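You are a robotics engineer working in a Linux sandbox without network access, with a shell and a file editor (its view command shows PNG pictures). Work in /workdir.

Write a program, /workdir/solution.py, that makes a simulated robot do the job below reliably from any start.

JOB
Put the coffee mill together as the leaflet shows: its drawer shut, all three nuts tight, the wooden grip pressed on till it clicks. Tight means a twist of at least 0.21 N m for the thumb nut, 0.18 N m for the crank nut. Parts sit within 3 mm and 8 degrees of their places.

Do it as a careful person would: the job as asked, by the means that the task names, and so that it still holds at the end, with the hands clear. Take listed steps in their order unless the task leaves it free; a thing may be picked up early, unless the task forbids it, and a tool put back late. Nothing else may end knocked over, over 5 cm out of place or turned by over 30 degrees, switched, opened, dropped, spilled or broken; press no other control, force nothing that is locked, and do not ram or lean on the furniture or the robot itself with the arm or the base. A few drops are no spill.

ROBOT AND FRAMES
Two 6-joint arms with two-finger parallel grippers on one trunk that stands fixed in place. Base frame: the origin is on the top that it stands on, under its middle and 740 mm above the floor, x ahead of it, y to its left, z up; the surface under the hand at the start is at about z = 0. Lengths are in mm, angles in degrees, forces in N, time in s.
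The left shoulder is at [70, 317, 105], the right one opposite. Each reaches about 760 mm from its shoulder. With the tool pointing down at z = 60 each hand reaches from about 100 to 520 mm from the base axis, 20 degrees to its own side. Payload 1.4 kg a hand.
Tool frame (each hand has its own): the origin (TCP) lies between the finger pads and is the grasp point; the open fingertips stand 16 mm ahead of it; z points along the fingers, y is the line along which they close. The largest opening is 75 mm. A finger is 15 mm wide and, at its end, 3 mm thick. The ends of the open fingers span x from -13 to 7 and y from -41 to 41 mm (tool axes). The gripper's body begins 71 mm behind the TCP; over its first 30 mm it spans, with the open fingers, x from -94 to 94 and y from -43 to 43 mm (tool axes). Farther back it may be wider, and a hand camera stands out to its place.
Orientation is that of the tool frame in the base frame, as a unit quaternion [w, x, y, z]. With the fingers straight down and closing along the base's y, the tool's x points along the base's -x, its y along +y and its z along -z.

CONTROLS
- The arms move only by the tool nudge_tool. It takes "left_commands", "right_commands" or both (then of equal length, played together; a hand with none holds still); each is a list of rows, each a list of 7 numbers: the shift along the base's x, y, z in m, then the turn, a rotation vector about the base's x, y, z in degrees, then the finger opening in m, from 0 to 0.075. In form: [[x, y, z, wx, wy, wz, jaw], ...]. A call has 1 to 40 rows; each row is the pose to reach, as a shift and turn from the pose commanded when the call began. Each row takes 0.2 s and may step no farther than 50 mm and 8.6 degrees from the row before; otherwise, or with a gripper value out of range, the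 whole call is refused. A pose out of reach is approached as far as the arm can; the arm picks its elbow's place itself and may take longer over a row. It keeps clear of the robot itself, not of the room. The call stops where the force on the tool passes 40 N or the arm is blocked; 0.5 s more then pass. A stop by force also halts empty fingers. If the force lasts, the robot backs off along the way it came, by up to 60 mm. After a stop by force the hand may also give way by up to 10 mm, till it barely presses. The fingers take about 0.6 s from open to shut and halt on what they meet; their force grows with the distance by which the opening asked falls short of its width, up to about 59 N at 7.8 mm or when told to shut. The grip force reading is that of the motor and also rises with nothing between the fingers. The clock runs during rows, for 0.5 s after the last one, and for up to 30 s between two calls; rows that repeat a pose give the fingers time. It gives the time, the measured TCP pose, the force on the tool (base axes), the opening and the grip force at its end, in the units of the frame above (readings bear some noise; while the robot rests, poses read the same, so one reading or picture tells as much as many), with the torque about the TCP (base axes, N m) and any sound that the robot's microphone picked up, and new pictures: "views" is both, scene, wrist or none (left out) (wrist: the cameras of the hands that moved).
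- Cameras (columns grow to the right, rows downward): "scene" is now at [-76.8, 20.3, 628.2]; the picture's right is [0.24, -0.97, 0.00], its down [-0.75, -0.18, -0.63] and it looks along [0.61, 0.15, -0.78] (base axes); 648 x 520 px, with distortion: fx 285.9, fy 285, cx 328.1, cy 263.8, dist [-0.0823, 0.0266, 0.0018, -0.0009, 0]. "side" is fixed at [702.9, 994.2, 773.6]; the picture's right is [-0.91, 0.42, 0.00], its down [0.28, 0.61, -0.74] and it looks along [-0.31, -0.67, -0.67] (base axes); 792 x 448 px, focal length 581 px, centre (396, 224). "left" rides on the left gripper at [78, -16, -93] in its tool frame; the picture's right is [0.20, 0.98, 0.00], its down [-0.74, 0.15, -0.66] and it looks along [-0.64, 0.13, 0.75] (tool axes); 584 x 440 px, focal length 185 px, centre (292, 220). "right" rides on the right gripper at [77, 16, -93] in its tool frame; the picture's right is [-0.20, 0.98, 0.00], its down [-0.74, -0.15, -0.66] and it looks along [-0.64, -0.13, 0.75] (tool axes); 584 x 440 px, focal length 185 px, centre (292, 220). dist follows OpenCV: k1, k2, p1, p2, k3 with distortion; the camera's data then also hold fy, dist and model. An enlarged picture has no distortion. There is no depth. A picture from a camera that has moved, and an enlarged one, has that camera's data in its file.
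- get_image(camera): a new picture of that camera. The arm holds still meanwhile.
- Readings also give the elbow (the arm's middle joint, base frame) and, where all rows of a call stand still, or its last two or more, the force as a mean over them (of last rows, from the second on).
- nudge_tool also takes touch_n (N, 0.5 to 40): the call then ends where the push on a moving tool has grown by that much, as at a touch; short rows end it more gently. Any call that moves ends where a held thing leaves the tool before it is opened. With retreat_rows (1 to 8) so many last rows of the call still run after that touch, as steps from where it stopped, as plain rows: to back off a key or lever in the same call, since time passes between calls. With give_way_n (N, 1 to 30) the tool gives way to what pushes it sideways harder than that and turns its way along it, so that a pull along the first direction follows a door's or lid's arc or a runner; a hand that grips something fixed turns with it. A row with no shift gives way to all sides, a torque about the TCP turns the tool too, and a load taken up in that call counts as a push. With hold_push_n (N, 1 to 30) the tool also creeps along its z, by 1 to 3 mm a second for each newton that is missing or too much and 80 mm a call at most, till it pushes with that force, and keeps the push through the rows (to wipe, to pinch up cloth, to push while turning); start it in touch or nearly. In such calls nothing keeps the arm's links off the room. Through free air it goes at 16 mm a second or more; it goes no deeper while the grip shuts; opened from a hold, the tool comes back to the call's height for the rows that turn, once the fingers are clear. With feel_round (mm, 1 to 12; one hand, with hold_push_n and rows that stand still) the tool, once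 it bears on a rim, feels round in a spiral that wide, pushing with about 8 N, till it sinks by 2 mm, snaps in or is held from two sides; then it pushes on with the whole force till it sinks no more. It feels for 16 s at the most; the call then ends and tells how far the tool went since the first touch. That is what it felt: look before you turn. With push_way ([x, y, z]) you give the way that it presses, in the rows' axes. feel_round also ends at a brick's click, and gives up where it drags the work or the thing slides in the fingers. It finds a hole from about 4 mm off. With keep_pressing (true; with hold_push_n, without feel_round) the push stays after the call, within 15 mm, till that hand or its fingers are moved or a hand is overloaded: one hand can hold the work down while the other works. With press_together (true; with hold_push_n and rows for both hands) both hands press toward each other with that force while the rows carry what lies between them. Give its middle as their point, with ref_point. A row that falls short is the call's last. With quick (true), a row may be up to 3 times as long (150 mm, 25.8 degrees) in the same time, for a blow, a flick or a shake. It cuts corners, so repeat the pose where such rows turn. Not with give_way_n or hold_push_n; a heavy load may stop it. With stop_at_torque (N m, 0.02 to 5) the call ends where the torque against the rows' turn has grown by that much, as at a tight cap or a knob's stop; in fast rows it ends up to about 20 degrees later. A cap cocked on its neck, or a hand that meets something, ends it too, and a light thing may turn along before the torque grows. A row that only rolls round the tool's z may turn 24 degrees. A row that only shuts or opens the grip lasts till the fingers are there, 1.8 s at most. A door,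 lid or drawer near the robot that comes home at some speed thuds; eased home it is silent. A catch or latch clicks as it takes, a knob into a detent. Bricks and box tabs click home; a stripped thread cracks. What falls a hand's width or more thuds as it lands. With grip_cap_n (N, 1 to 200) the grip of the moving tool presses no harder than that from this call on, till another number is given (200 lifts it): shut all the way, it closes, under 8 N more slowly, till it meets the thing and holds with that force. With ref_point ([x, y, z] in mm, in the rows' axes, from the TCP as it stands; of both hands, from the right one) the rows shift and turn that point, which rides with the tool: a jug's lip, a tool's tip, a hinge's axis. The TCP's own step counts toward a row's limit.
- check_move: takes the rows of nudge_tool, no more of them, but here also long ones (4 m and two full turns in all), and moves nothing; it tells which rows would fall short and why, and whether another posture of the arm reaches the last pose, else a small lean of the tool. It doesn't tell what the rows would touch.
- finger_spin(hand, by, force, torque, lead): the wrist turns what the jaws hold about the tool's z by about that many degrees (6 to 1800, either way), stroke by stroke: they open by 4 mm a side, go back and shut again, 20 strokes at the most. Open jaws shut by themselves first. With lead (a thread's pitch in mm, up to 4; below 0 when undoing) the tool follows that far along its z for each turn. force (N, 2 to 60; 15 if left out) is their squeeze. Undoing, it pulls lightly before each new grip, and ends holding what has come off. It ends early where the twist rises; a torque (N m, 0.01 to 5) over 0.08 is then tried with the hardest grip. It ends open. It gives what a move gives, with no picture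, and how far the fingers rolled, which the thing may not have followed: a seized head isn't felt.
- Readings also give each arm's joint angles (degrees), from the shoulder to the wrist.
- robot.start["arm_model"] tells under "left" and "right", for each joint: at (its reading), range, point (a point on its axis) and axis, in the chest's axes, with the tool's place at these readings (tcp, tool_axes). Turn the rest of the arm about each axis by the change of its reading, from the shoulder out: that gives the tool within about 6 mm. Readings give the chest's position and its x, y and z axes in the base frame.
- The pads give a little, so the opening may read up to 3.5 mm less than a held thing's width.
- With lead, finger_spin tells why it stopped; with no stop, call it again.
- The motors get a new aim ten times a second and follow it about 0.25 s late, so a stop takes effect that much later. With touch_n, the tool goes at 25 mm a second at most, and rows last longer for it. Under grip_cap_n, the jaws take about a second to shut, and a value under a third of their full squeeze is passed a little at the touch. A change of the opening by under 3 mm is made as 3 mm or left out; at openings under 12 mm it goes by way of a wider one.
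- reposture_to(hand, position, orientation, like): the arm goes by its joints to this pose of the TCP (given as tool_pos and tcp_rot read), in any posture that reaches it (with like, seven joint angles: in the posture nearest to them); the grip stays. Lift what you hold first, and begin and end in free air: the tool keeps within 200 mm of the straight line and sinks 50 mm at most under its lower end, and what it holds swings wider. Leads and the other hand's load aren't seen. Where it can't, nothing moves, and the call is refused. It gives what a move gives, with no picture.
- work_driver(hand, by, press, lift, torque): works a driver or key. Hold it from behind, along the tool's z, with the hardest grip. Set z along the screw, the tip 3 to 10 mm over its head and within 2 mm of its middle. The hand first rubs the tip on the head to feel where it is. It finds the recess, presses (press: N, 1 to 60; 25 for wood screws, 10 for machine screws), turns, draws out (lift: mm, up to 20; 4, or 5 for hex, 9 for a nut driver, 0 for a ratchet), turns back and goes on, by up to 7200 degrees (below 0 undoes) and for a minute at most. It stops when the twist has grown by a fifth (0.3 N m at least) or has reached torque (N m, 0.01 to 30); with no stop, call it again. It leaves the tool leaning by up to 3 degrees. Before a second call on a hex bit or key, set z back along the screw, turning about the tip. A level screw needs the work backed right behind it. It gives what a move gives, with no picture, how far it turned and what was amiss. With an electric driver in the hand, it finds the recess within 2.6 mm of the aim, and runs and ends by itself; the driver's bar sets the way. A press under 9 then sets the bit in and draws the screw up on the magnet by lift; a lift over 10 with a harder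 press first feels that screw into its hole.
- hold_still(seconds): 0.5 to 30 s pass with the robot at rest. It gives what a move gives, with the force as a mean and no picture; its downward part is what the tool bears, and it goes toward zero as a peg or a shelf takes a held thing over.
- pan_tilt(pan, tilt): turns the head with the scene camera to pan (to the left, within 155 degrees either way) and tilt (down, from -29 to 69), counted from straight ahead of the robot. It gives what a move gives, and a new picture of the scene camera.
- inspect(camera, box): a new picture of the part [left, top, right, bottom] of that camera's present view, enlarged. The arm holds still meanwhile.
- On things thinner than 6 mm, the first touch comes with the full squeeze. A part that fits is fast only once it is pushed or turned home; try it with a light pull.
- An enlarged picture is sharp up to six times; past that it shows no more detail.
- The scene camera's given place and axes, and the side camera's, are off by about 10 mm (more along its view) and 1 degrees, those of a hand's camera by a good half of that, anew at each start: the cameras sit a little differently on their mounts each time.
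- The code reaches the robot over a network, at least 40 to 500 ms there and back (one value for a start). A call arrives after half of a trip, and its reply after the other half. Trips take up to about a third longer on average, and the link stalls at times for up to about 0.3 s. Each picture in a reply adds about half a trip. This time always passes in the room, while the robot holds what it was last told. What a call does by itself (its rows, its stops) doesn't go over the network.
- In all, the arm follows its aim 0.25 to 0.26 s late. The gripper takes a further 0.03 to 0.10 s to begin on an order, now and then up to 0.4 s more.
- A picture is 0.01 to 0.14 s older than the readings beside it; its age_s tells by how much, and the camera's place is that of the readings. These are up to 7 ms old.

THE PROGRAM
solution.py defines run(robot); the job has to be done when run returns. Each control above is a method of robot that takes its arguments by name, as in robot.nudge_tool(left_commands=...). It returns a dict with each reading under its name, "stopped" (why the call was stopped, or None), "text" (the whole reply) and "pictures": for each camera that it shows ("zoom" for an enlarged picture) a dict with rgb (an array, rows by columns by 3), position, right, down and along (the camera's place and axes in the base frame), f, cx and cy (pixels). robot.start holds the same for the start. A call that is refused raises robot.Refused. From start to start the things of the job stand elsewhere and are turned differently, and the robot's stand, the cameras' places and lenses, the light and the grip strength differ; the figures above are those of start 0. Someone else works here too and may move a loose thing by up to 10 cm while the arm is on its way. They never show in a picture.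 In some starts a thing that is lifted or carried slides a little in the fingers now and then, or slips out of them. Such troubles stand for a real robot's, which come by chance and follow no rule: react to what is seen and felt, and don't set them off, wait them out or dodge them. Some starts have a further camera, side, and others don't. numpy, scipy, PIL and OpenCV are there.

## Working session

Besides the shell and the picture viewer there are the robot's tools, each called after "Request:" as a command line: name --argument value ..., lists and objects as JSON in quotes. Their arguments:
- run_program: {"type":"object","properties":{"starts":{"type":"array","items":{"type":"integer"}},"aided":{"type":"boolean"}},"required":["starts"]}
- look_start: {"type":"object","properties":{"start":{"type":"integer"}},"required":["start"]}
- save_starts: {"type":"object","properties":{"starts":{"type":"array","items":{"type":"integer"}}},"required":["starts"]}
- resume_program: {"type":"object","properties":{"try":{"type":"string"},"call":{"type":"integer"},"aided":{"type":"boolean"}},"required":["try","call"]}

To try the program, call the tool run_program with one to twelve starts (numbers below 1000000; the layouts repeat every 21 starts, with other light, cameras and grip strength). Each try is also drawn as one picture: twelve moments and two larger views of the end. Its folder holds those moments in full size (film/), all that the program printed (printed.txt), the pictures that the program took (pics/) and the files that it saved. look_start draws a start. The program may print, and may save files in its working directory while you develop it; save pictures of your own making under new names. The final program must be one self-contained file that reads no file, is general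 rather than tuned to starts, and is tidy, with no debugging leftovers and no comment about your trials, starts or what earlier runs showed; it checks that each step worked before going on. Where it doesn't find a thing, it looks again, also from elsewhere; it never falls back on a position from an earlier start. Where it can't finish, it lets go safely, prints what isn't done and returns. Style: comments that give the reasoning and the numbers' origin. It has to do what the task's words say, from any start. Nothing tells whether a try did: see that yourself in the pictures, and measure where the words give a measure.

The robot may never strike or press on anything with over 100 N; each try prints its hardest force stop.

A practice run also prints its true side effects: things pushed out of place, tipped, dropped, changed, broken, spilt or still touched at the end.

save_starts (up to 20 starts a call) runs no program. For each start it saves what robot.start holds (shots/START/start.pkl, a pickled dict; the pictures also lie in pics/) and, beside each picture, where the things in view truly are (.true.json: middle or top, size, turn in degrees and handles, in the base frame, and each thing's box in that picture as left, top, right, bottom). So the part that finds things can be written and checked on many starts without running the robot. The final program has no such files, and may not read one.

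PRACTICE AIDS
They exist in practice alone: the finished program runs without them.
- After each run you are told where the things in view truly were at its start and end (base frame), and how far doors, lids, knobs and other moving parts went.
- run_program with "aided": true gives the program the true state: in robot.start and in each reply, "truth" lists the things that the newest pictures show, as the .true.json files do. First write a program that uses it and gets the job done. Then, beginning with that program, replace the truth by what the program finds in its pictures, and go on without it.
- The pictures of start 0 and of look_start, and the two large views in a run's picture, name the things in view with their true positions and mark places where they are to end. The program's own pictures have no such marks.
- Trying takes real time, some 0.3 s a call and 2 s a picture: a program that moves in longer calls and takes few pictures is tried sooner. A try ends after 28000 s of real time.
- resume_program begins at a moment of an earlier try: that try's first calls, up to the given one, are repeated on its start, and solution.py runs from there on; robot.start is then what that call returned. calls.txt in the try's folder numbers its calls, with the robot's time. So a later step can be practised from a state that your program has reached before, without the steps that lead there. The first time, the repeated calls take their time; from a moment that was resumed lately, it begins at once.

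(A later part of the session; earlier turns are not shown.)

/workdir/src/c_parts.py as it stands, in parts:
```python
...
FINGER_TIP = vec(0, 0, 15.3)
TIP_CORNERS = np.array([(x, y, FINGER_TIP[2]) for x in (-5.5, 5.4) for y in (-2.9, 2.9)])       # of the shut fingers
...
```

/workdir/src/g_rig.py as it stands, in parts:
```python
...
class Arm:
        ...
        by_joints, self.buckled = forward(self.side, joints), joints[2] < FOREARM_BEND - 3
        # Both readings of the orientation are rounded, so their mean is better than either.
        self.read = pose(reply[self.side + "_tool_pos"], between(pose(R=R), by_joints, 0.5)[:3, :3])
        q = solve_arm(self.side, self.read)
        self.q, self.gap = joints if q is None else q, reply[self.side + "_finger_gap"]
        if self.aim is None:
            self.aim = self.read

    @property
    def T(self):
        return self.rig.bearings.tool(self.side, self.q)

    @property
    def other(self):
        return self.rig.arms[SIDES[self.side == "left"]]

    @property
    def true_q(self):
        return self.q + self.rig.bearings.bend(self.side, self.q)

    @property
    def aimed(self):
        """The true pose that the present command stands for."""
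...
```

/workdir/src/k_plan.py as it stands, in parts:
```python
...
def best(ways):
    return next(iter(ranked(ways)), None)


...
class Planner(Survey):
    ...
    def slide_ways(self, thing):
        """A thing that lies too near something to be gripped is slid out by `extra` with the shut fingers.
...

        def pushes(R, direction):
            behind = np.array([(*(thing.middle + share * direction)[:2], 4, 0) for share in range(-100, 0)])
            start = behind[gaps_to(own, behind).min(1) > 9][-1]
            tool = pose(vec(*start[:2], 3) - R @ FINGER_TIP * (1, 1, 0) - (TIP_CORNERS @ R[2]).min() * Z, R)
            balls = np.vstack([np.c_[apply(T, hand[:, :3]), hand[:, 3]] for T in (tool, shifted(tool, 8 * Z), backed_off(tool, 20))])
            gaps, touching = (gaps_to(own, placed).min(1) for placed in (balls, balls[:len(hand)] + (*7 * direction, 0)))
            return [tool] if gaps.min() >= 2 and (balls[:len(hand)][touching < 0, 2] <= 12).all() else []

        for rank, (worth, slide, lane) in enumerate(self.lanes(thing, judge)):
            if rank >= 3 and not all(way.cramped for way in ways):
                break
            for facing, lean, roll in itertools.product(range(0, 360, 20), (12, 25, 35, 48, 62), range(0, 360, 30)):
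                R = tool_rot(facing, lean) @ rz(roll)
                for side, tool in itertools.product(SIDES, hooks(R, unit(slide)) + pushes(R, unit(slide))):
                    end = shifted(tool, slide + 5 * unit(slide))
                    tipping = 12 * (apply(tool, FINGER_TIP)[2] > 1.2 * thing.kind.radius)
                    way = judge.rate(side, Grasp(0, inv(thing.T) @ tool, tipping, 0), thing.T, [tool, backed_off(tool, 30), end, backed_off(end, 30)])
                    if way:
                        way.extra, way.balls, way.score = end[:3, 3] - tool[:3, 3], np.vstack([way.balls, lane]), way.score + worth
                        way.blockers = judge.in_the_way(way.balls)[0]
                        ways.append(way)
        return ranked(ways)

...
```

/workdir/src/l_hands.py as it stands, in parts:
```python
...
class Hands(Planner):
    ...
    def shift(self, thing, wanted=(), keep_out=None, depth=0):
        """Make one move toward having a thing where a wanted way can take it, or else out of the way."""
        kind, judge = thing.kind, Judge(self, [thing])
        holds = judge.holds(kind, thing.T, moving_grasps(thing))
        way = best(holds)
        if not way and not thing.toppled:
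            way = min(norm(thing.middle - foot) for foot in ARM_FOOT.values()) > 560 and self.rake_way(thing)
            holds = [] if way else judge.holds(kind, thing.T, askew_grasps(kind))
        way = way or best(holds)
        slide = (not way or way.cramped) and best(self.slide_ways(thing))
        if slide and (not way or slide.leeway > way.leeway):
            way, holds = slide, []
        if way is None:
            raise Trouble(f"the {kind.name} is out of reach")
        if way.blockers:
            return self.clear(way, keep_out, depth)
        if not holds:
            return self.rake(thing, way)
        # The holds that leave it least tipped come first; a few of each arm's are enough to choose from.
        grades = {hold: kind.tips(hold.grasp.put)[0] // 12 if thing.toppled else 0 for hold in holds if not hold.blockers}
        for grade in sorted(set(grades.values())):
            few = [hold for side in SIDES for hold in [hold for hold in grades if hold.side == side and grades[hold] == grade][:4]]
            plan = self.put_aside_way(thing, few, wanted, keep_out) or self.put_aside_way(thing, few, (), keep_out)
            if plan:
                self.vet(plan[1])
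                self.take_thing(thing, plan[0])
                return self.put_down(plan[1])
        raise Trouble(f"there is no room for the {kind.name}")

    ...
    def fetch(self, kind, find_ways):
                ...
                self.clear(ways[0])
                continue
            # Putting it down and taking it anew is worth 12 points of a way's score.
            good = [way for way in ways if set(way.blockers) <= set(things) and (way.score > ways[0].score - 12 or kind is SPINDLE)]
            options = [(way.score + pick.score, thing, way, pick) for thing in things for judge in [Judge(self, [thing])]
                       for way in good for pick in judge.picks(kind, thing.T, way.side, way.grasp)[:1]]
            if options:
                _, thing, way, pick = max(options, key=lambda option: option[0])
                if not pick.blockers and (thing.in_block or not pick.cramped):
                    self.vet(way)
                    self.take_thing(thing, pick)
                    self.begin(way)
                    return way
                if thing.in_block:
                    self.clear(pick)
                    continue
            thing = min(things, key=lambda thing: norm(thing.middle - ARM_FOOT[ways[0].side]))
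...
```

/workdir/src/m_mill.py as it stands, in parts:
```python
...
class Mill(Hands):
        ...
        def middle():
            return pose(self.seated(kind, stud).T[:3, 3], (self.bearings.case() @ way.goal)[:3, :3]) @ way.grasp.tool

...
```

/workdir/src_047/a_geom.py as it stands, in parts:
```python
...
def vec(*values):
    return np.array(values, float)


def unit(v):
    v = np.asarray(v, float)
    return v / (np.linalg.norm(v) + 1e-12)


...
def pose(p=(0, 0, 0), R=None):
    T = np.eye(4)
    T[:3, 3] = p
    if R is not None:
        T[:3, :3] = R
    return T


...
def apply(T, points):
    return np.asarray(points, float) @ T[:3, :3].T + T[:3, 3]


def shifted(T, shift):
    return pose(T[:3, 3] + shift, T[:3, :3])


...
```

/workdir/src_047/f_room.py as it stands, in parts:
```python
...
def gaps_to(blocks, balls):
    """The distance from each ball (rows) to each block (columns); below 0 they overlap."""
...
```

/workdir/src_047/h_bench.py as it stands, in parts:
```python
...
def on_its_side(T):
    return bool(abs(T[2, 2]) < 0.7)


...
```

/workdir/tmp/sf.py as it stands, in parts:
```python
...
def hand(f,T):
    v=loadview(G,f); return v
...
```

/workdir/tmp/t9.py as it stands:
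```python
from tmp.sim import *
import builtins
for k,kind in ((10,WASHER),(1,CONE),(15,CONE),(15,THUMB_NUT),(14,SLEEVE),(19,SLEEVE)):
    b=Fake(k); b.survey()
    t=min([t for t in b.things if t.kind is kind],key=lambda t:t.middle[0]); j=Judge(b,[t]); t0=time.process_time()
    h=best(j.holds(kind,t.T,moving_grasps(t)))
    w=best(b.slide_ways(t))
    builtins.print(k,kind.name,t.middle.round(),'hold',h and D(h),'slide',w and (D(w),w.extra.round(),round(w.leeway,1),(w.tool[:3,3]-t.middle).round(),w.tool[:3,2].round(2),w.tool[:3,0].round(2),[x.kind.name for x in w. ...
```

```bash
cd /workdir && cat > tmp/e1.py <<'E'
from tmp.ed import *
cut('k_plan','        def pushes(R, direction):','        for rank, (worth','''        def pushes(R, direction):
            """The hand comes down just behind the thing, and what meets it first has to be low enough."""
            placed = np.c_[(hand[:, :3] - FINGER_TIP) @ R.T, hand[:, 3]]
            tip = vec(*thing.middle[:2], 3 + R[2] @ FINGER_TIP - (TIP_CORNERS @ R[2]).min())
            placed = placed[placed[:, 2] - placed[:, 3] + tip[2] < own[:, 8].max() + 3]
            for back in range(round(thing.kind.radius / 2), round(thing.kind.radius) + 20, 2):
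                balls = placed + (*(tip - back * direction), 0)
                gaps = gaps_to(own, balls).min(1)
                if gaps.min() > 3 and gaps_to(own, balls + (*-8 * R[:, 2], 0)).min() > 3:
                    low = min(balls[gaps.argmin(), 2], own[:, 8].max()) < max(1.1 * thing.kind.radius, 11)
                    ahead = gaps_to(own, balls + (*5 * direction, 0)).min() < gaps.min() - 4
                    return [pose(tip - back * direction - R @ FINGER_TIP, R)] * (low and ahead)
            return []

''')
sub('k_plan','''                    end = shifted(tool, slide + 5 * unit(slide))
                    tipping = 12 * (apply(tool, FINGER_TIP)[2] > 1.2 * thing.kind.radius)
''','''                    end = shifted(tool, slide + 4 * unit(slide))
                    tipping = 12 * (apply(tool, FINGER_TIP)[2] > 1.4 * thing.kind.radius)
''')
E
PYTHONPATH=. python3 tmp/e1.py; sed -i 's/\[pose(tip - back \* direction - R @ FINGER_TIP, R)\] \* (low and ahead)/[pose(tip - back * direction - R @ FINGER_TIP, R)] if low and ahead else []/' src/k_plan.py; ./py tmp/t9.py
```

```text
10 thrust washer [ 34. 183.   4.] hold None slide ('(left lean 12 sc 8 )', array([ 70., -25.,   0.]), np.float64(6.5), array([-23.,   5.,  15.]), array([ 0.1 ,  0.18, -0.98]), array([-0.51,  0.86,  0.1 ]), []) cpu 14.2
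1 cone burr [138. 272.  11.] hold None slide ('(right lean 48 sc 13 )', array([ 34., -28.,   0.]), np.float64(14.7), array([ 6., -9., 22.]), array([-0.13,  0.73, -0.67]), array([-0.79, -0.48, -0.37]), []) cpu 3.6
15 cone burr [  75. -164.   11.] hold (right lean 20 sc 10 ) slide ('(left lean 25 sc 17 )', array([ 8., 43.,  0.]), np.float64(15.1), array([ 1.,  5., 24.]), array([ 0.07, -0.42, -0.91]), array([-0.93,  0.3 , -0.21]), []) cpu 4.5
15 thumb nut [ 137. -268.    7.] hold None slide ('(left lean 35 sc 1 )', array([ 34., -28.,   0.]), np.float64(2.6), array([-21.,  25.,  12.]), array([ 0.1 , -0.56, -0.82]), array([-0.92,  0.25, -0.29]), []) cpu 7.0
14 sleeve [ 78. -30.  14.] hold (right lean 41 sc 13 ) slide ('(left lean 48 sc 19 )', array([ 37., -64.,   0.]), np.float64(6.9), array([-4., 26.,  2.]), array([-0.37, -0.64, -0.67]), array([-0.87,  0.5 ,  0.  ]), []) cpu 7.8
19 sleeve [ 79. -18.  14.] hold (right lean 41 sc 12 ) slide ('(left lean 48 sc 20 )', array([ 22., -38.,   0.]), np.float64(6.8), array([-4., 26.,  2.]), array([-0.37, -0.64, -0.67]), array([-0.87,  0.5 ,  0.  ]), []) cpu 8.9
```

```bash
cd /workdir && cat > tmp/e1.py <<'E'
from tmp.ed import *
sub('k_plan',''' > 3 and gaps_to(own, balls + (*-8 * R[:, 2], 0)).min() > 3:''',''' > 3:''')
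E
PYTHONPATH=. python3 tmp/e1.py; ./mk; time ./simall 0 1 2 3 4 5 6 7 8 9 10 11 12 13 14 15 16 17 18 19
```

```text
0 OK sim 1131 cpu 22 {'PUT DOWN': 1, 'SLIDE': 1}
1 OK sim 1205 cpu 43 {'PUT DOWN': 3, 'SLIDE': 2, 'would meet': 1, 'TROUBLE': 1}
2 OK sim 1205 cpu 31 {'PUT DOWN': 3, 'RAKE': 4, 'SLIDE': 1}
3 OK sim 1102 cpu 26 {'PUT DOWN': 4}
4 OK sim 1121 cpu 26 {'PUT DOWN': 1, 'RAKE': 2, 'SLIDE': 1}
5 OK sim 1147 cpu 26 {'PUT DOWN': 4, 'SLIDE': 1}
6 OK sim 1183 cpu 27 {'PUT DOWN': 3, 'RAKE': 2, 'SLIDE': 1}
7 OK sim 1170 cpu 26 {'PUT DOWN': 3, 'SLIDE': 1}
8 OK sim 1117 cpu 29 {'PUT DOWN': 2, 'SLIDE': 1}
9 OK sim 1122 cpu 31 {'PUT DOWN': 4}
10 OK sim 1178 cpu 41 {'PUT DOWN': 3, 'RAKE': 1}
11 OK sim 1119 cpu 21 {'PUT DOWN': 1, 'SLIDE': 1}
12 OK sim 1135 cpu 23 {'PUT DOWN': 1, 'SLIDE': 1}
13 OK sim 1146 cpu 26 {'PUT DOWN': 2, 'RAKE': 1}
14 OK sim 1219 cpu 29 {'PUT DOWN': 4, 'RAKE': 3, 'SLIDE': 1}
15 OK sim 1187 cpu 41 {'PUT DOWN': 3, 'RAKE': 2, 'SLIDE': 1}
16 OK sim 1117 cpu 26 {'PUT DOWN': 2, 'SLIDE': 1}
17 OK sim 1101 cpu 23 {'PUT DOWN': 1}
18 OK sim 1118 cpu 29 {'PUT DOWN': 2, 'SLIDE': 1}
19 OK sim 1196 cpu 29 {'PUT DOWN': 3, 'RAKE': 2, 'SLIDE': 1}
real	4m55.575s
user	9m35.269s
sys	0m0.433s
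```

```bash
cd /workdir && grep -H "RAKE\|TROUBLE" tmp/sim{1,2,4,6,10,13,14,15,19}.txt | cut -c1-150
```

```text
tmp/sim1.txt:   TROUBLE the arm would meet the robot ['fit', 'put_on', 'fetch', 'shift', 'take_thing', 'take_thing', 'begin']
tmp/sim2.txt:      RAKE hopper cover (left lean 69 sc -25 ) [733. -40.] [-31.24  15.78   0.  ]
tmp/sim2.txt:      RAKE hopper cover (left lean 64 sc -17 ) [717.38 -32.11] [-31.24  15.78   0.  ]
tmp/sim2.txt:      RAKE hopper cover (left lean 60 sc -12 ) [701.76 -24.22] [-31.24  15.78   0.  ]
tmp/sim2.txt:      RAKE hopper cover (left lean 54 sc -9 ) [686.14 -16.33] [-31.24  15.78   0.  ]
tmp/sim4.txt:      RAKE hopper cover (right lean 58 sc -11 ) [731. -59.] [-32.94 -11.83   0.  ]
tmp/sim4.txt:      RAKE hopper cover (right lean 52 sc -9 ) [714.53 -64.92] [-32.94 -11.83   0.  ]
tmp/sim6.txt:      RAKE outer burr (left lean 53 sc -9 ) [742. 110.] [-33.72   9.39   0.  ]
tmp/sim6.txt:      RAKE outer burr (left lean 48 sc -7 ) [725.14 114.7 ] [-33.72   9.39   0.  ]
tmp/sim10.txt:      RAKE thrust washer (left lean 12 sc 8 ) [ 34. 183.] [ 69.54 -25.31   0.  ]
tmp/sim13.txt:      RAKE wooden grip (left lean 72 sc 9 ) [145. 230.] [  7.64 -43.33   0.  ]
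tmp/sim14.txt:      RAKE hopper (left lean 68 sc -40 ) [785.  76.] [-34.15   7.66   0.  ]
tmp/sim14.txt:      RAKE hopper (left lean 62 sc -21 ) [767.92  79.83] [-34.15   7.66   0.  ]
tmp/sim14.txt:      RAKE hopper cover (right lean 57 sc -13 ) [722. -80.] [-33.21 -11.04   0.  ]
tmp/sim15.txt:      RAKE outer burr (right lean 50 sc -7 ) [ 737. -454.] [-34.13   7.76   0.  ]
tmp/sim15.txt:      RAKE thumb nut (left lean 48 sc 8 ) [ 137. -268.] [ 33.71 -28.28   0.  ]
tmp/sim19.txt:      RAKE hopper cover (left lean 60 sc -12 ) [720.  15.] [-32.13  13.88   0.  ]
tmp/sim19.txt:      RAKE hopper cover (left lean 54 sc -9 ) [703.93  21.94] [-32.13  13.88   0.  ]
```

```bash
cd /workdir && cat > tmp/e1.py <<'E'
from tmp.ed import *
sub('l_hands','''        slide = (not way or way.cramped) and best(self.slide_ways(thing))''','''        slide = (not way or way.cramped and thing.slides) and best(self.slide_ways(thing))''')
sub('l_hands','''(thing.in_block or not pick.cramped):''','''not (pick.cramped and thing.slides):''')
sub('h_bench','''    @property
    def toppled(self):''','''    @property
    def slides(self):
        """Whether it would stay where it is pushed, and not roll on."""
        return self.loose and not on_its_side(self.lying)

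    @property
    def toppled(self):''')
E
PYTHONPATH=. python3 tmp/e1.py; ./mk; ./simall 13 10; cp -r src src_055
```

```text
10 OK sim 1175 cpu 45 {'PUT DOWN': 3, 'RAKE': 1}
13 OK sim 1117 cpu 27 {'PUT DOWN': 2, 'would meet': 1, 'TROUBLE': 1}
```

Request:
run_program --starts '[180,181,182,183,184,185,186,187,190,199,191,195]' --aided true

```text
start 180: the program ran to its end; ended at 1347 s after 820 calls; force stops 0; side effects: none; picture: runs/055_start180/film.png
truly, at the start (base frame, mm): mill case middle [429.0, 130.0, 55.0], turned 91.0 degrees; grounds drawer middle [190.0, 404.0, 22.0], turned -150.0 degrees; outer burr middle [199.0, 6.0, 11.0], turned 73.0 degrees; steel spindle middle [397.0, -18.0, 81.0], turned -92.0 degrees; thrust washer middle [436.0, -161.0, 4.0], turned 46.0 degrees; cone burr middle [468.0, -114.0, 11.0], turned -5.0 degrees; spindle sleeve middle [333.0, -64.0, 14.0], turned 165.0 degrees; red hopper middle [431.0, 394.0, 29.0], turned -99.0 degrees; hopper cover middle [181.0, 203.0, 8.0], turned 48.0 degrees; notched grind ring middle [295.0, -139.0, 6.0], turned -165.0 degrees; lock ring middle [204.0, -266.0, 4.0], turned -38.0 degrees; crank arm middle [287.0, 45.0, 14.0], turned 114.0 degrees; thumb nut middle [494.0, -65.0, 8.0], turned -151.0 degrees; thumb nut middle [414.0, -93.0, 8.0], turned 101.0 degrees; crank nut middle [360.0, -144.0, 10.0], turned -161.0 degrees; wooden crank grip middle [207.0, -68.0, 13.0], turned -86.0 degrees
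truly, at the end (base frame, mm): mill case middle [378.0, 171.0, 55.0], turned -121.0 degrees; grounds drawer middle [366.0, 179.0, 36.0], turned -121.0 degrees; outer burr middle [385.0, 167.0, 92.0], turned 61.0 degrees; steel spindle middle [384.0, 166.0, 136.0], turned -130.0 degrees; thrust washer middle [385.0, 167.0, 89.0], turned 50.0 degrees; cone burr middle [385.0, 166.0, 104.0], turned -15.0 degrees; spindle sleeve middle [385.0, 165.0, 129.0], turned -160.0 degrees; red hopper middle [386.0, 166.0, 118.0], turned -121.0 degrees; hopper cover middle [384.0, 165.0, 150.0], turned 127.0 degrees; notched grind ring middle [385.0, 166.0, 164.0], turned -116.0 degrees; lock ring middle [385.0, 165.0, 174.0], turned 13.0 degrees; crank arm middle [363.0, 138.0, 191.0], turned -127.0 degrees; thumb nut middle [354.0, 116.0, 102.0], turned -129.0 degrees; thumb nut middle [416.0, 218.0, 102.0], turned 78.0 degrees; crank nut middle [384.0, 165.0, 202.0], turned 9.0 degrees; wooden crank grip middle [342.0, 109.0, 206.0], turned -128.0 degrees
Trouble: stopped in row 4 (right hand): the held thing left the tool; the commanded pose is now the measured one

start 181: the program ran to its end; ended at 1238 s after 802 calls; force stops 0; side effects: none; picture: runs/055_start181/film.png
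truly, at the start (base frame, mm): mill case middle [348.0, 288.0, 55.0], turned -135.0 degrees; grounds drawer middle [540.0, 315.0, 22.0], turned -132.0 degrees; outer burr middle [339.0, 437.0, 11.0], turned -32.0 degrees; steel spindle middle [253.0, 190.0, 81.0], turned -139.0 degrees; thrust washer middle [408.0, 84.0, 4.0], turned -47.0 degrees; cone burr middle [442.0, 199.0, 11.0], turned 55.0 degrees; spindle sleeve middle [296.0, 40.0, 14.0], turned -130.0 degrees; red hopper middle [562.0, 491.0, 29.0], turned 4.0 degrees; hopper cover middle [232.0, 568.0, 8.0], turned 107.0 degrees; notched grind ring middle [340.0, -47.0, 6.0], turned 134.0 degrees; lock ring middle [131.0, 128.0, 4.0], turned 63.0 degrees; crank arm middle [217.0, 332.0, 14.0], turned -108.0 degrees; thumb nut middle [139.0, -9.0, 8.0], turned -131.0 degrees; thumb nut middle [419.0, 154.0, 8.0], turned 62.0 degrees; crank nut middle [306.0, 131.0, 10.0], turned -130.0 degrees; wooden crank grip middle [145.0, 230.0, 13.0], turned -35.0 degrees
truly, at the end (base frame, mm): mill case middle [348.0, 288.0, 55.0], turned -135.0 degrees; grounds drawer middle [337.0, 298.0, 36.0], turned -135.0 degrees; outer burr middle [354.0, 282.0, 92.0], turned -75.0 degrees; steel spindle middle [353.0, 281.0, 136.0], turned -141.0 degrees; thrust washer middle [354.0, 282.0, 89.0], turned -9.0 degrees; cone burr middle [353.0, 282.0, 104.0], turned -1.0 degrees; spindle sleeve middle [353.0, 281.0, 129.0], turned -111.0 degrees; red hopper middle [354.0, 281.0, 118.0], turned 45.0 degrees; hopper cover middle [353.0, 281.0, 150.0], turned 40.0 degrees; notched grind ring middle [353.0, 281.0, 164.0], turned 172.0 degrees; lock ring middle [353.0, 281.0, 174.0], turned -168.0 degrees; crank arm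 middle [327.0, 258.0, 191.0], turned -138.0 degrees; thumb nut middle [396.0, 325.0, 102.0], turned -2.0 degrees; thumb nut middle [311.0, 240.0, 102.0], turned 39.0 degrees; crank nut middle [352.0, 281.0, 202.0], turned 24.0 degrees; wooden crank grip middle [300.0, 234.0, 206.0], turned -121.0 degrees
Trouble: the arm would meet the robot
Trouble: there is no free path
Trouble: the wooden grip sticks on its way

start 182: the program ran to its end; ended at 1855 s after 1248 calls; force stops 0; side effects: none; picture: runs/055_start182/film.png
truly, at the start (base frame, mm): mill case middle [461.0, -56.0, 55.0], turned -174.0 degrees; grounds drawer middle [610.0, -14.0, 22.0], turned 175.0 degrees; outer burr middle [400.0, 90.0, 11.0], turned -110.0 degrees; steel spindle middle [320.0, -128.0, 81.0], turned -173.0 degrees; thrust washer middle [215.0, -124.0, 4.0], turned -105.0 degrees; cone burr middle [169.0, 64.0, 11.0], turned 147.0 degrees; spindle sleeve middle [78.0, -30.0, 14.0], turned 52.0 degrees; red hopper middle [785.0, 76.0, 29.0], turned 79.0 degrees; hopper cover middle [722.0, -80.0, 8.0], turned -78.0 degrees; notched grind ring middle [237.0, -306.0, 6.0], turned -37.0 degrees; lock ring middle [249.0, -62.0, 4.0], turned 6.0 degrees; crank arm middle [571.0, 165.0, 14.0], turned 100.0 degrees; thumb nut middle [272.0, -9.0, 8.0], turned 127.0 degrees; thumb nut middle [191.0, -18.0, 8.0], turned -125.0 degrees; crank nut middle [405.0, 204.0, 10.0], turned -145.0 degrees; wooden crank grip middle [518.0, 69.0, 13.0], turned -124.0 degrees
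truly, at the end (base frame, mm): mill case middle [360.0, 80.0, 55.0], turned -125.0 degrees; grounds drawer middle [348.0, 89.0, 36.0], turned -126.0 degrees; outer burr middle [367.0, 75.0, 92.0], turned -125.0 degrees; steel spindle middle [366.0, 74.0, 136.0], turned -126.0 degrees; thrust washer middle [366.0, 75.0, 89.0], turned -62.0 degrees; cone burr middle [366.0, 75.0, 104.0], turned 130.0 degrees; spindle sleeve middle [367.0, 74.0, 129.0], turned -20.0 degrees; red hopper middle [366.0, 75.0, 118.0], turned 54.0 degrees; hopper cover middle [366.0, 74.0, 150.0], turned -45.0 degrees; notched grind ring middle [366.0, 73.0, 164.0], turned 5.0 degrees; lock ring middle [366.0, 74.0, 174.0], turned 37.0 degrees; crank arm middle [348.0, 43.0, 191.0], turned -120.0 degrees; thumb nut middle [332.0, 26.0, 102.0], turned 95.0 degrees; thumb nut middle [402.0, 124.0, 102.0], turned -156.0 degrees; crank nut middle [366.0, 73.0, 202.0], turned 14.0 degrees; wooden crank grip middle [330.0, 13.0, 206.0], turned 97.0 degrees
Trouble: a pose is out of reach
Trouble: the fingers meet something
Trouble: the wooden grip doesn't go on
Trouble: the wooden grip doesn't go on

start 183: the program ran to its end; ended at 1766 s after 1045 calls; force stops 0; side effects: none; picture: runs/055_start183/film.png
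truly, at the start (base frame, mm): mill case middle [375.0, -270.0, 55.0], turned 50.0 degrees; grounds drawer middle [521.0, -329.0, 22.0], turned 146.0 degrees; outer burr middle [737.0, -454.0, 11.0], turned -69.0 degrees; steel spindle middle [205.0, -142.0, 81.0], turned 124.0 degrees; thrust washer middle [151.0, -195.0, 4.0], turned 105.0 degrees; cone burr middle [75.0, -164.0, 11.0], turned -3.0 degrees; spindle sleeve middle [17.0, -140.0, 14.0], turned 143.0 degrees; red hopper middle [476.0, -463.0, 29.0], turned 138.0 degrees; hopper cover middle [638.0, -252.0, 8.0], turned 49.0 degrees; notched grind ring middle [431.0, -133.0, 6.0], turned -109.0 degrees; lock ring middle [371.0, -109.0, 4.0], turned -135.0 degrees; crank arm middle [580.0, -101.0, 14.0], turned -31.0 degrees; thumb nut middle [267.0, 15.0, 8.0], turned -103.0 degrees; thumb nut middle [137.0, -268.0, 8.0], turned 39.0 degrees; crank nut middle [489.0, -46.0, 10.0], turned -143.0 degrees; wooden crank grip middle [128.0, -36.0, 13.0], turned -152.0 degrees
truly, at the end (base frame, mm): mill case middle [417.0, -264.0, 55.0], turned 91.0 degrees; grounds drawer middle [431.0, -264.0, 36.0], turned 91.0 degrees; outer burr middle [408.0, -264.0, 92.0], turned -88.0 degrees; steel spindle middle [409.0, -264.0, 136.0], turned 90.0 degrees; thrust washer middle [409.0, -264.0, 89.0], turned -1.0 degrees; cone burr middle [409.0, -264.0, 104.0], turned 10.0 degrees; spindle sleeve middle [409.0, -265.0, 129.0], turned -10.0 degrees; red hopper middle [408.0, -264.0, 118.0], turned -88.0 degrees; hopper cover middle [638.0, -252.0, 8.0], turned 49.0 degrees; notched grind ring middle [431.0, -133.0, 6.0], turned -109.0 degrees; lock ring middle [371.0, -109.0, 4.0], turned -135.0 degrees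; crank arm middle [580.0, -101.0, 14.0], turned -31.0 degrees; thumb nut middle [410.0, -324.0, 102.0], turned -138.0 degrees; thumb nut middle [383.0, -231.0, 97.0], turned 39.0 degrees; crank nut middle [489.0, -46.0, 10.0], turned -143.0 degrees; wooden crank grip middle [128.0, -36.0, 13.0], turned -152.0 degrees
Trouble: stopped in row 10 (right hand): the arm was blocked (forearm on something outside); the commanded pose is now the measured one
Trouble: the fingers lost the thumb nut
Trouble: the fingers lost the thumb nut
Trouble: the fingers lost the thumb nut
Trouble: the fingers lost the thumb nut
Trouble: the fingers lost the thumb nut
Trouble: the fingers lost the thumb nut
Trouble: the fingers lost the thumb nut
Trouble: the fingers lost the thumb nut
Trouble: the fingers lost the thumb nut
FAILED the fingers lost the thumb nut

start 184: the program ran to its end; ended at 1207 s after 782 calls; force stops 0; side effects: none; picture: runs/055_start184/film.png
truly, at the start (base frame, mm): mill case middle [472.0, 189.0, 55.0], turned -138.0 degrees; grounds drawer middle [471.0, 436.0, 22.0], turned 65.0 degrees; steel spindle middle [493.0, -16.0, 81.0], turned -134.0 degrees; thrust washer middle [219.0, -117.0, 4.0], turned 143.0 degrees; cone burr middle [315.0, 300.0, 11.0], turned 33.0 degrees; spindle sleeve middle [375.0, 47.0, 14.0], turned -146.0 degrees; red hopper middle [383.0, 347.0, 29.0], turned -35.0 degrees; hopper cover middle [589.0, 279.0, 8.0], turned 129.0 degrees; notched grind ring middle [542.0, 80.0, 6.0], turned 20.0 degrees; lock ring middle [233.0, 29.0, 4.0], turned 32.0 degrees; crank arm middle [184.0, 281.0, 14.0], turned -66.0 degrees; thumb nut middle [266.0, -37.0, 8.0], turned -117.0 degrees; thumb nut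 middle [276.0, 139.0, 8.0], turned -173.0 degrees; crank nut middle [301.0, 63.0, 10.0], turned -46.0 degrees; wooden crank grip middle [385.0, -40.0, 13.0], turned 163.0 degrees; spindle block middle [493.0, -16.0, 13.0], turned -134.0 degrees
truly, at the end (base frame, mm): mill case middle [408.0, 148.0, 55.0], turned -115.0 degrees; grounds drawer middle [395.0, 155.0, 36.0], turned -115.0 degrees; steel spindle middle [415.0, 143.0, 136.0], turned -129.0 degrees; thrust washer middle [415.0, 144.0, 89.0], turned -176.0 degrees; cone burr middle [415.0, 144.0, 104.0], turned -5.0 degrees; spindle sleeve middle [414.0, 143.0, 129.0], turned 154.0 degrees; red hopper middle [415.0, 143.0, 118.0], turned -115.0 degrees; hopper cover middle [415.0, 143.0, 150.0], turned 91.0 degrees; notched grind ring middle [415.0, 143.0, 164.0], turned -48.0 degrees; lock ring middle [414.0, 143.0, 174.0], turned 56.0 degrees; crank arm middle [395.0, 114.0, 191.0], turned -124.0 degrees; thumb nut middle [440.0, 199.0, 102.0], turned -140.0 degrees; thumb nut middle [390.0, 90.0, 102.0], turned 152.0 degrees; crank nut middle [414.0, 142.0, 202.0], turned 100.0 degrees; wooden crank grip middle [375.0, 85.0, 206.0], turned -111.0 degrees; spindle block middle [493.0, -16.0, 13.0], turned -134.0 degrees
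Trouble: the hopper has been moved
Trouble: the arm would meet the robot
Trouble: the arm would meet the robot

start 185: the program ran to its end; ended at 1177 s after 785 calls; force stops 0; side effects: none; picture: runs/055_start185/film.png
truly, at the start (base frame, mm): mill case middle [383.0, 112.0, 55.0], turned -135.0 degrees; grounds drawer middle [315.0, 375.0, 22.0], turned -156.0 degrees; outer burr middle [663.0, 298.0, 11.0], turned 171.0 degrees; steel spindle middle [303.0, -44.0, 81.0], turned -147.0 degrees; thrust washer middle [222.0, 139.0, 4.0], turned -20.0 degrees; cone burr middle [329.0, -118.0, 11.0], turned 124.0 degrees; spindle sleeve middle [133.0, -2.0, 14.0], turned -58.0 degrees; red hopper middle [493.0, 212.0, 29.0], turned -34.0 degrees; hopper cover middle [529.0, 486.0, 8.0], turned -70.0 degrees; notched grind ring middle [345.0, 244.0, 6.0], turned 58.0 degrees; lock ring middle [410.0, -266.0, 4.0], turned 63.0 degrees; crank arm middle [590.0, 292.0, 14.0], turned 137.0 degrees; thumb nut middle [203.0, -48.0, 8.0], turned 152.0 degrees; thumb nut middle [214.0, 236.0, 8.0], turned -146.0 degrees; crank nut middle [495.0, -58.0, 10.0], turned -68.0 degrees; wooden crank grip middle [395.0, -55.0, 13.0], turned -148.0 degrees
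truly, at the end (base frame, mm): mill case middle [383.0, 112.0, 55.0], turned -135.0 degrees; grounds drawer middle [374.0, 123.0, 36.0], turned -135.0 degrees; outer burr middle [389.0, 106.0, 92.0], turned 166.0 degrees; steel spindle middle [388.0, 105.0, 136.0], turned -141.0 degrees; thrust washer middle [388.0, 106.0, 89.0], turned 25.0 degrees; cone burr middle [388.0, 106.0, 104.0], turned 149.0 degrees; spindle sleeve middle [389.0, 105.0, 129.0], turned -2.0 degrees; red hopper middle [390.0, 106.0, 118.0], turned 45.0 degrees; hopper cover middle [389.0, 105.0, 150.0], turned -135.0 degrees; notched grind ring middle [388.0, 105.0, 164.0], turned 37.0 degrees; lock ring middle [388.0, 105.0, 174.0], turned 107.0 degrees; crank arm middle [363.0, 80.0, 191.0], turned -136.0 degrees; thumb nut middle [431.0, 149.0, 102.0], turned 118.0 degrees; thumb nut middle [347.0, 64.0, 102.0], turned 132.0 degrees; crank nut middle [388.0, 104.0, 202.0], turned 49.0 degrees; wooden crank grip middle [338.0, 55.0, 206.0], turned -121.0 degrees

start 186: the program ran to its end; ended at 1399 s after 844 calls; force stops 0; side effects: none; picture: runs/055_start186/film.png
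truly, at the start (base frame, mm): mill case middle [513.0, -77.0, 55.0], turned -6.0 degrees; grounds drawer middle [697.0, 10.0, 22.0], turned -146.0 degrees; outer burr middle [589.0, 104.0, 11.0], turned -57.0 degrees; steel spindle middle [356.0, -204.0, 81.0], turned -166.0 degrees; thrust washer middle [221.0, 32.0, 4.0], turned -103.0 degrees; cone burr middle [360.0, -60.0, 11.0], turned 22.0 degrees; spindle sleeve middle [267.0, -225.0, 14.0], turned 36.0 degrees; red hopper middle [702.0, -197.0, 29.0], turned 177.0 degrees; hopper cover middle [598.0, 205.0, 8.0], turned -83.0 degrees; notched grind ring middle [256.0, -173.0, 6.0], turned 174.0 degrees; lock ring middle [199.0, -110.0, 4.0], turned 130.0 degrees; crank arm middle [506.0, 79.0, 14.0], turned 115.0 degrees; thumb nut middle [309.0, 241.0, 8.0], turned -161.0 degrees; thumb nut middle [327.0, 5.0, 8.0], turned 143.0 degrees; crank nut middle [445.0, 169.0, 10.0], turned -67.0 degrees; wooden crank grip middle [201.0, -53.0, 13.0], turned 41.0 degrees
truly, at the end (base frame, mm): mill case middle [425.0, -75.0, 55.0], turned 66.0 degrees; grounds drawer middle [438.0, -80.0, 36.0], turned 66.0 degrees; outer burr middle [418.0, -72.0, 92.0], turned -114.0 degrees; steel spindle middle [418.0, -71.0, 136.0], turned -117.0 degrees; thrust washer middle [418.0, -72.0, 89.0], turned -140.0 degrees; spindle sleeve middle [418.0, -71.0, 129.0], turned 70.0 degrees; red hopper middle [418.0, -72.0, 118.0], turned -114.0 degrees; hopper cover middle [417.0, -71.0, 150.0], turned -108.0 degrees; notched grind ring middle [419.0, -71.0, 164.0], turned 164.0 degrees; lock ring middle [418.0, -71.0, 174.0], turned 75.0 degrees; crank arm middle [432.0, -39.0, 191.0], turned 67.0 degrees; thumb nut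 middle [393.0, -127.0, 102.0], turned 146.0 degrees; thumb nut middle [441.0, -17.0, 102.0], turned 105.0 degrees; crank nut middle [418.0, -70.0, 202.0], turned 50.0 degrees; wooden crank grip middle [446.0, -6.0, 206.0], turned 140.0 degrees; spindle block middle [355.0, -204.0, 13.0], turned -166.0 degrees
Trouble: the drawer isn't where it was
Trouble: the arm would meet the robot
Trouble: stopped in row 10 (left hand): the held thing left the tool; the commanded pose is now the measured one
Trouble: the arm would meet the robot

start 187: the program ran to its end; ended at 1397 s after 953 calls; force stops 0; side effects: none; picture: runs/055_start187/film.png
truly, at the start (base frame, mm): mill case middle [457.0, -55.0, 55.0], turned -178.0 degrees; grounds drawer middle [594.0, -28.0, 22.0], turned -180.0 degrees; outer burr middle [469.0, -193.0, 11.0], turned 167.0 degrees; steel spindle middle [260.0, -118.0, 81.0], turned 154.0 degrees; thrust washer middle [389.0, 221.0, 4.0], turned 38.0 degrees; cone burr middle [380.0, 54.0, 11.0], turned 111.0 degrees; spindle sleeve middle [79.0, -18.0, 14.0], turned 17.0 degrees; red hopper middle [730.0, -160.0, 29.0], turned -35.0 degrees; hopper cover middle [720.0, 15.0, 8.0], turned -161.0 degrees; notched grind ring middle [285.0, 123.0, 6.0], turned -30.0 degrees; lock ring middle [232.0, -206.0, 4.0], turned -180.0 degrees; crank arm middle [564.0, 113.0, 14.0], turned -160.0 degrees; thumb nut middle [139.0, -172.0, 8.0], turned -159.0 degrees; thumb nut middle [563.0, -182.0, 8.0], turned 44.0 degrees; crank nut middle [306.0, 63.0, 10.0], turned -155.0 degrees; wooden crank grip middle [449.0, 53.0, 13.0], turned 178.0 degrees
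truly, at the end (base frame, mm): mill case middle [438.0, -126.0, 55.0], turned 111.0 degrees; grounds drawer middle [452.0, -120.0, 36.0], turned 112.0 degrees; outer burr middle [431.0, -129.0, 92.0], turned -127.0 degrees; steel spindle middle [431.0, -127.0, 136.0], turned 106.0 degrees; thrust washer middle [431.0, -128.0, 89.0], turned -29.0 degrees; cone burr middle [430.0, -128.0, 104.0], turned 79.0 degrees; spindle sleeve middle [431.0, -128.0, 129.0], turned 13.0 degrees; red hopper middle [430.0, -128.0, 118.0], turned -69.0 degrees; hopper cover middle [430.0, -127.0, 150.0], turned 170.0 degrees; notched grind ring middle [431.0, -127.0, 164.0], turned -76.0 degrees; lock ring middle [431.0, -127.0, 174.0], turned -136.0 degrees; crank arm middle [420.0, -94.0, 191.0], turned 107.0 degrees; thumb nut middle [453.0, -184.0, 102.0], turned 110.0 degrees; thumb nut middle [409.0, -73.0, 102.0], turned 51.0 degrees; crank nut middle [430.0, -126.0, 202.0], turned -32.0 degrees; wooden crank grip middle [410.0, -59.0, 206.0], turned -154.0 degrees
Trouble: the wooden grip has been moved
Trouble: the hopper sticks on its way
Trouble: the hopper has been moved

start 190: the program ran to its end; ended at 1289 s after 822 calls; force stops 0; side effects: none; picture: runs/055_start190/film.png
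truly, at the start (base frame, mm): mill case middle [428.0, 193.0, 55.0], turned -46.0 degrees; grounds drawer middle [436.0, 442.0, 22.0], turned -102.0 degrees; outer burr middle [166.0, 411.0, 11.0], turned 13.0 degrees; steel spindle middle [292.0, 121.0, 81.0], turned -147.0 degrees; thrust washer middle [334.0, -91.0, 4.0], turned -59.0 degrees; cone burr middle [138.0, 272.0, 11.0], turned 168.0 degrees; spindle sleeve middle [335.0, 46.0, 14.0], turned -52.0 degrees; red hopper middle [602.0, 323.0, 29.0], turned 51.0 degrees; hopper cover middle [549.0, 577.0, 8.0], turned 82.0 degrees; notched grind ring middle [220.0, 180.0, 6.0], turned -48.0 degrees; lock ring middle [154.0, 194.0, 4.0], turned 61.0 degrees; crank arm middle [276.0, 363.0, 14.0], turned 82.0 degrees; thumb nut middle [355.0, -50.0, 8.0], turned 131.0 degrees; thumb nut middle [217.0, 34.0, 8.0], turned 117.0 degrees; crank nut middle [449.0, -92.0, 10.0], turned -72.0 degrees; wooden crank grip middle [240.0, 263.0, 13.0], turned -167.0 degrees
truly, at the end (base frame, mm): mill case middle [425.0, 201.0, 55.0], turned -93.0 degrees; grounds drawer middle [411.0, 201.0, 36.0], turned -93.0 degrees; outer burr middle [433.0, 200.0, 92.0], turned -153.0 degrees; steel spindle middle [433.0, 199.0, 136.0], turned -98.0 degrees; cone burr middle [433.0, 200.0, 104.0], turned 88.0 degrees; spindle sleeve middle [433.0, 199.0, 129.0], turned -15.0 degrees; red hopper middle [434.0, 200.0, 118.0], turned 87.0 degrees; hopper cover middle [433.0, 199.0, 150.0], turned 33.0 degrees; notched grind ring middle [433.0, 199.0, 164.0], turned 23.0 degrees; lock ring middle [433.0, 199.0, 174.0], turned 147.0 degrees; crank arm middle [429.0, 164.0, 191.0], turned -97.0 degrees; thumb nut middle [430.0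, 141.0, 102.0], turned 113.0 degrees; thumb nut middle [436.0, 260.0, 102.0], turned 108.0 degrees; crank nut middle [433.0, 198.0, 202.0], turned 109.0 degrees; wooden crank grip middle [425.0, 129.0, 206.0], turned 159.0 degrees; spindle block middle [292.0, 121.0, 13.0], turned -147.0 degrees

start 199: the program ran to its end; ended at 1350 s after 850 calls; force stops 0; side effects: none; picture: runs/055_start199/film.png
truly, at the start (base frame, mm): mill case middle [331.0, 238.0, 55.0], turned -151.0 degrees; grounds drawer middle [452.0, 366.0, 22.0], turned -120.0 degrees; outer burr middle [374.0, 457.0, 11.0], turned -118.0 degrees; steel spindle middle [327.0, 37.0, 81.0], turned -131.0 degrees; thrust washer middle [34.0, 183.0, 4.0], turned 69.0 degrees; cone burr middle [249.0, 115.0, 11.0], turned 30.0 degrees; spindle sleeve middle [194.0, 55.0, 14.0], turned 26.0 degrees; red hopper middle [567.0, 468.0, 29.0], turned -128.0 degrees; hopper cover middle [630.0, 394.0, 8.0], turned -103.0 degrees; notched grind ring middle [289.0, -111.0, 6.0], turned -103.0 degrees; lock ring middle [238.0, -34.0, 4.0], turned -98.0 degrees; crank arm middle [458.0, 521.0, 14.0], turned 48.0 degrees; thumb nut middle [214.0, 158.0, 8.0], turned -53.0 degrees; thumb nut middle [100.0, -46.0, 8.0], turned 7.0 degrees; crank nut middle [132.0, 24.0, 10.0], turned 110.0 degrees; wooden crank grip middle [216.0, 318.0, 13.0], turned -49.0 degrees
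truly, at the end (base frame, mm): mill case middle [330.0, 238.0, 55.0], turned -151.0 degrees; grounds drawer middle [322.0, 251.0, 36.0], turned -151.0 degrees; outer burr middle [334.0, 231.0, 92.0], turned -151.0 degrees; steel spindle middle [333.0, 230.0, 136.0], turned -64.0 degrees; thrust washer middle [333.0, 231.0, 89.0], turned 75.0 degrees; cone burr middle [333.0, 230.0, 104.0], turned 56.0 degrees; spindle sleeve middle [333.0, 230.0, 129.0], turned 87.0 degrees; red hopper middle [334.0, 230.0, 118.0], turned -151.0 degrees; hopper cover middle [333.0, 230.0, 150.0], turned -136.0 degrees; notched grind ring middle [333.0, 230.0, 164.0], turned -58.0 degrees; lock ring middle [333.0, 230.0, 174.0], turned -58.0 degrees; crank arm middle [302.0, 214.0, 191.0], turned -152.0 degrees; thumb nut middle [386.0, 260.0, 102.0], turned 49.0 degrees; thumb nut middle [281.0, 202.0, 102.0], turned -111.0 degrees; crank nut middle [332.0, 230.0, 202.0], turned -76.0 degrees; wooden crank grip middle [271.0, 197.0, 206.0], turned -178.0 degrees
Trouble: stopped in row 5 (left hand): the held thing left the tool; the commanded pose is now the measured one
Trouble: the thumb nut has been moved
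Trouble: the fingers lost the thumb nut

start 191: the program ran to its end; ended at 1430 s after 975 calls; force stops 0; side effects: none; picture: runs/055_start191/film.png
truly, at the start (base frame, mm): mill case middle [402.0, 71.0, 55.0], turned -177.0 degrees; grounds drawer middle [702.0, 110.0, 22.0], turned -66.0 degrees; outer burr middle [382.0, 298.0, 11.0], turned -168.0 degrees; steel spindle middle [206.0, -1.0, 81.0], turned 143.0 degrees; thrust washer middle [254.0, 171.0, 4.0], turned 23.0 degrees; cone burr middle [246.0, 301.0, 11.0], turned -80.0 degrees; spindle sleeve middle [377.0, -93.0, 14.0], turned 180.0 degrees; red hopper middle [589.0, -25.0, 29.0], turned 150.0 degrees; hopper cover middle [733.0, -40.0, 8.0], turned 177.0 degrees; notched grind ring middle [289.0, -137.0, 6.0], turned -75.0 degrees; lock ring middle [242.0, 79.0, 4.0], turned -148.0 degrees; crank arm middle [498.0, 212.0, 14.0], turned -151.0 degrees; thumb nut middle [97.0, 132.0, 8.0], turned -16.0 degrees; thumb nut middle [393.0, 220.0, 8.0], turned -179.0 degrees; crank nut middle [162.0, 78.0, 10.0], turned 168.0 degrees; wooden crank grip middle [266.0, -80.0, 13.0], turned -167.0 degrees
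truly, at the end (base frame, mm): mill case middle [338.0, 77.0, 55.0], turned -135.0 degrees; grounds drawer middle [329.0, 88.0, 36.0], turned -136.0 degrees; outer burr middle [343.0, 71.0, 92.0], turned 165.0 degrees; steel spindle middle [343.0, 70.0, 136.0], turned 129.0 degrees; thrust washer middle [343.0, 71.0, 89.0], turned -32.0 degrees; spindle sleeve middle [343.0, 70.0, 129.0], turned 173.0 degrees; red hopper middle [344.0, 70.0, 118.0], turned 44.0 degrees; hopper cover middle [343.0, 70.0, 150.0], turned -161.0 degrees; notched grind ring middle [343.0, 70.0, 164.0], turned -66.0 degrees; lock ring middle [343.0, 69.0, 174.0], turned -154.0 degrees; crank arm middle [317.0, 46.0, 191.0], turned -138.0 degrees; thumb nut middle [301.0, 29.0, 102.0], turned -84.0 degrees; thumb nut middle [387.0, 113.0, 102.0], turned 99.0 degrees; crank nut middle [342.0, 69.0, 202.0], turned -63.0 degrees; wooden crank grip middle [290.0, 23.0, 206.0], turned -95.0 degrees; mill leaflet middle [555.0, -227.0, 133.0], turned -177.0 degrees
Trouble: the hopper has been moved
Trouble: the fingers meet something
Trouble: stopped in row 3 (right hand): the held thing left the tool; the commanded pose is now the measured one
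Trouble: stopped in row 3 (right hand): the held thing left the tool; the commanded pose is now the measured one

start 195: the program ran to its end; ended at 2075 s after 1070 calls; force stops 0; side effects: none; picture: runs/055_start195/film.png
truly, at the start (base frame, mm): mill case middle [428.0, -22.0, 55.0], turned 177.0 degrees; grounds drawer middle [463.0, 232.0, 22.0], turned 59.0 degrees; outer burr middle [742.0, 110.0, 11.0], turned 2.0 degrees; steel spindle middle [251.0, 39.0, 81.0], turned -151.0 degrees; thrust washer middle [238.0, -110.0, 4.0], turned -134.0 degrees; cone burr middle [154.0, 236.0, 11.0], turned 154.0 degrees; spindle sleeve middle [289.0, -101.0, 14.0], turned 100.0 degrees; red hopper middle [654.0, -111.0, 29.0], turned -157.0 degrees; hopper cover middle [581.0, 1.0, 8.0], turned 88.0 degrees; notched grind ring middle [283.0, 125.0, 6.0], turned -68.0 degrees; lock ring middle [70.0, -84.0, 4.0], turned -102.0 degrees; crank arm middle [614.0, 226.0, 14.0], turned -162.0 degrees; thumb nut middle [435.0, 104.0, 8.0], turned 13.0 degrees; thumb nut middle [307.0, 195.0, 8.0], turned 133.0 degrees; crank nut middle [568.0, 85.0, 10.0], turned 163.0 degrees; wooden crank grip middle [139.0, -51.0, 13.0], turned 65.0 degrees
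truly, at the end (base frame, mm): mill case middle [412.0, -126.0, 55.0], turned 106.0 degrees; grounds drawer middle [426.0, -122.0, 36.0], turned 106.0 degrees; outer burr middle [404.0, -128.0, 92.0], turned -74.0 degrees; steel spindle middle [405.0, -127.0, 136.0], turned -172.0 degrees; thrust washer middle [405.0, -128.0, 89.0], turned -154.0 degrees; cone burr middle [404.0, -128.0, 104.0], turned -17.0 degrees; spindle sleeve middle [404.0, -127.0, 129.0], turned 79.0 degrees; red hopper middle [404.0, -127.0, 118.0], turned -74.0 degrees; hopper cover middle [404.0, -127.0, 150.0], turned 70.0 degrees; notched grind ring middle [405.0, -126.0, 164.0], turned -100.0 degrees; lock ring middle [404.0, -127.0, 174.0], turned 164.0 degrees; crank arm middle [399.0, -93.0, 191.0], turned 100.0 degrees; thumb nut middle [421.0, -186.0, 102.0], turned -7.0 degrees; thumb nut middle [388.0, -71.0, 102.0], turned 86.0 degrees; crank nut middle [405.0, -126.0, 202.0], turned -38.0 degrees; wooden crank grip middle [393.0, -57.0, 206.0], turned 135.0 degrees
Trouble: the thumb nut has been moved
Trouble: the outer burr doesn't go on
Trouble: the arm would meet the robot
Trouble: the arm would meet the robot
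Trouble: the arm would meet the robot
Trouble: the arm would meet the robot
Trouble: the arm would meet the robot
Trouble: the arm would meet the robot
Trouble: the arm would meet the robot
Trouble: the arm would meet the robot
Trouble: the arm would meet the robot
Trouble: the arm would meet the robot
Trouble: the arm would meet the robot
Trouble: the arm would meet the robot
Trouble: the arm would meet the robot
```

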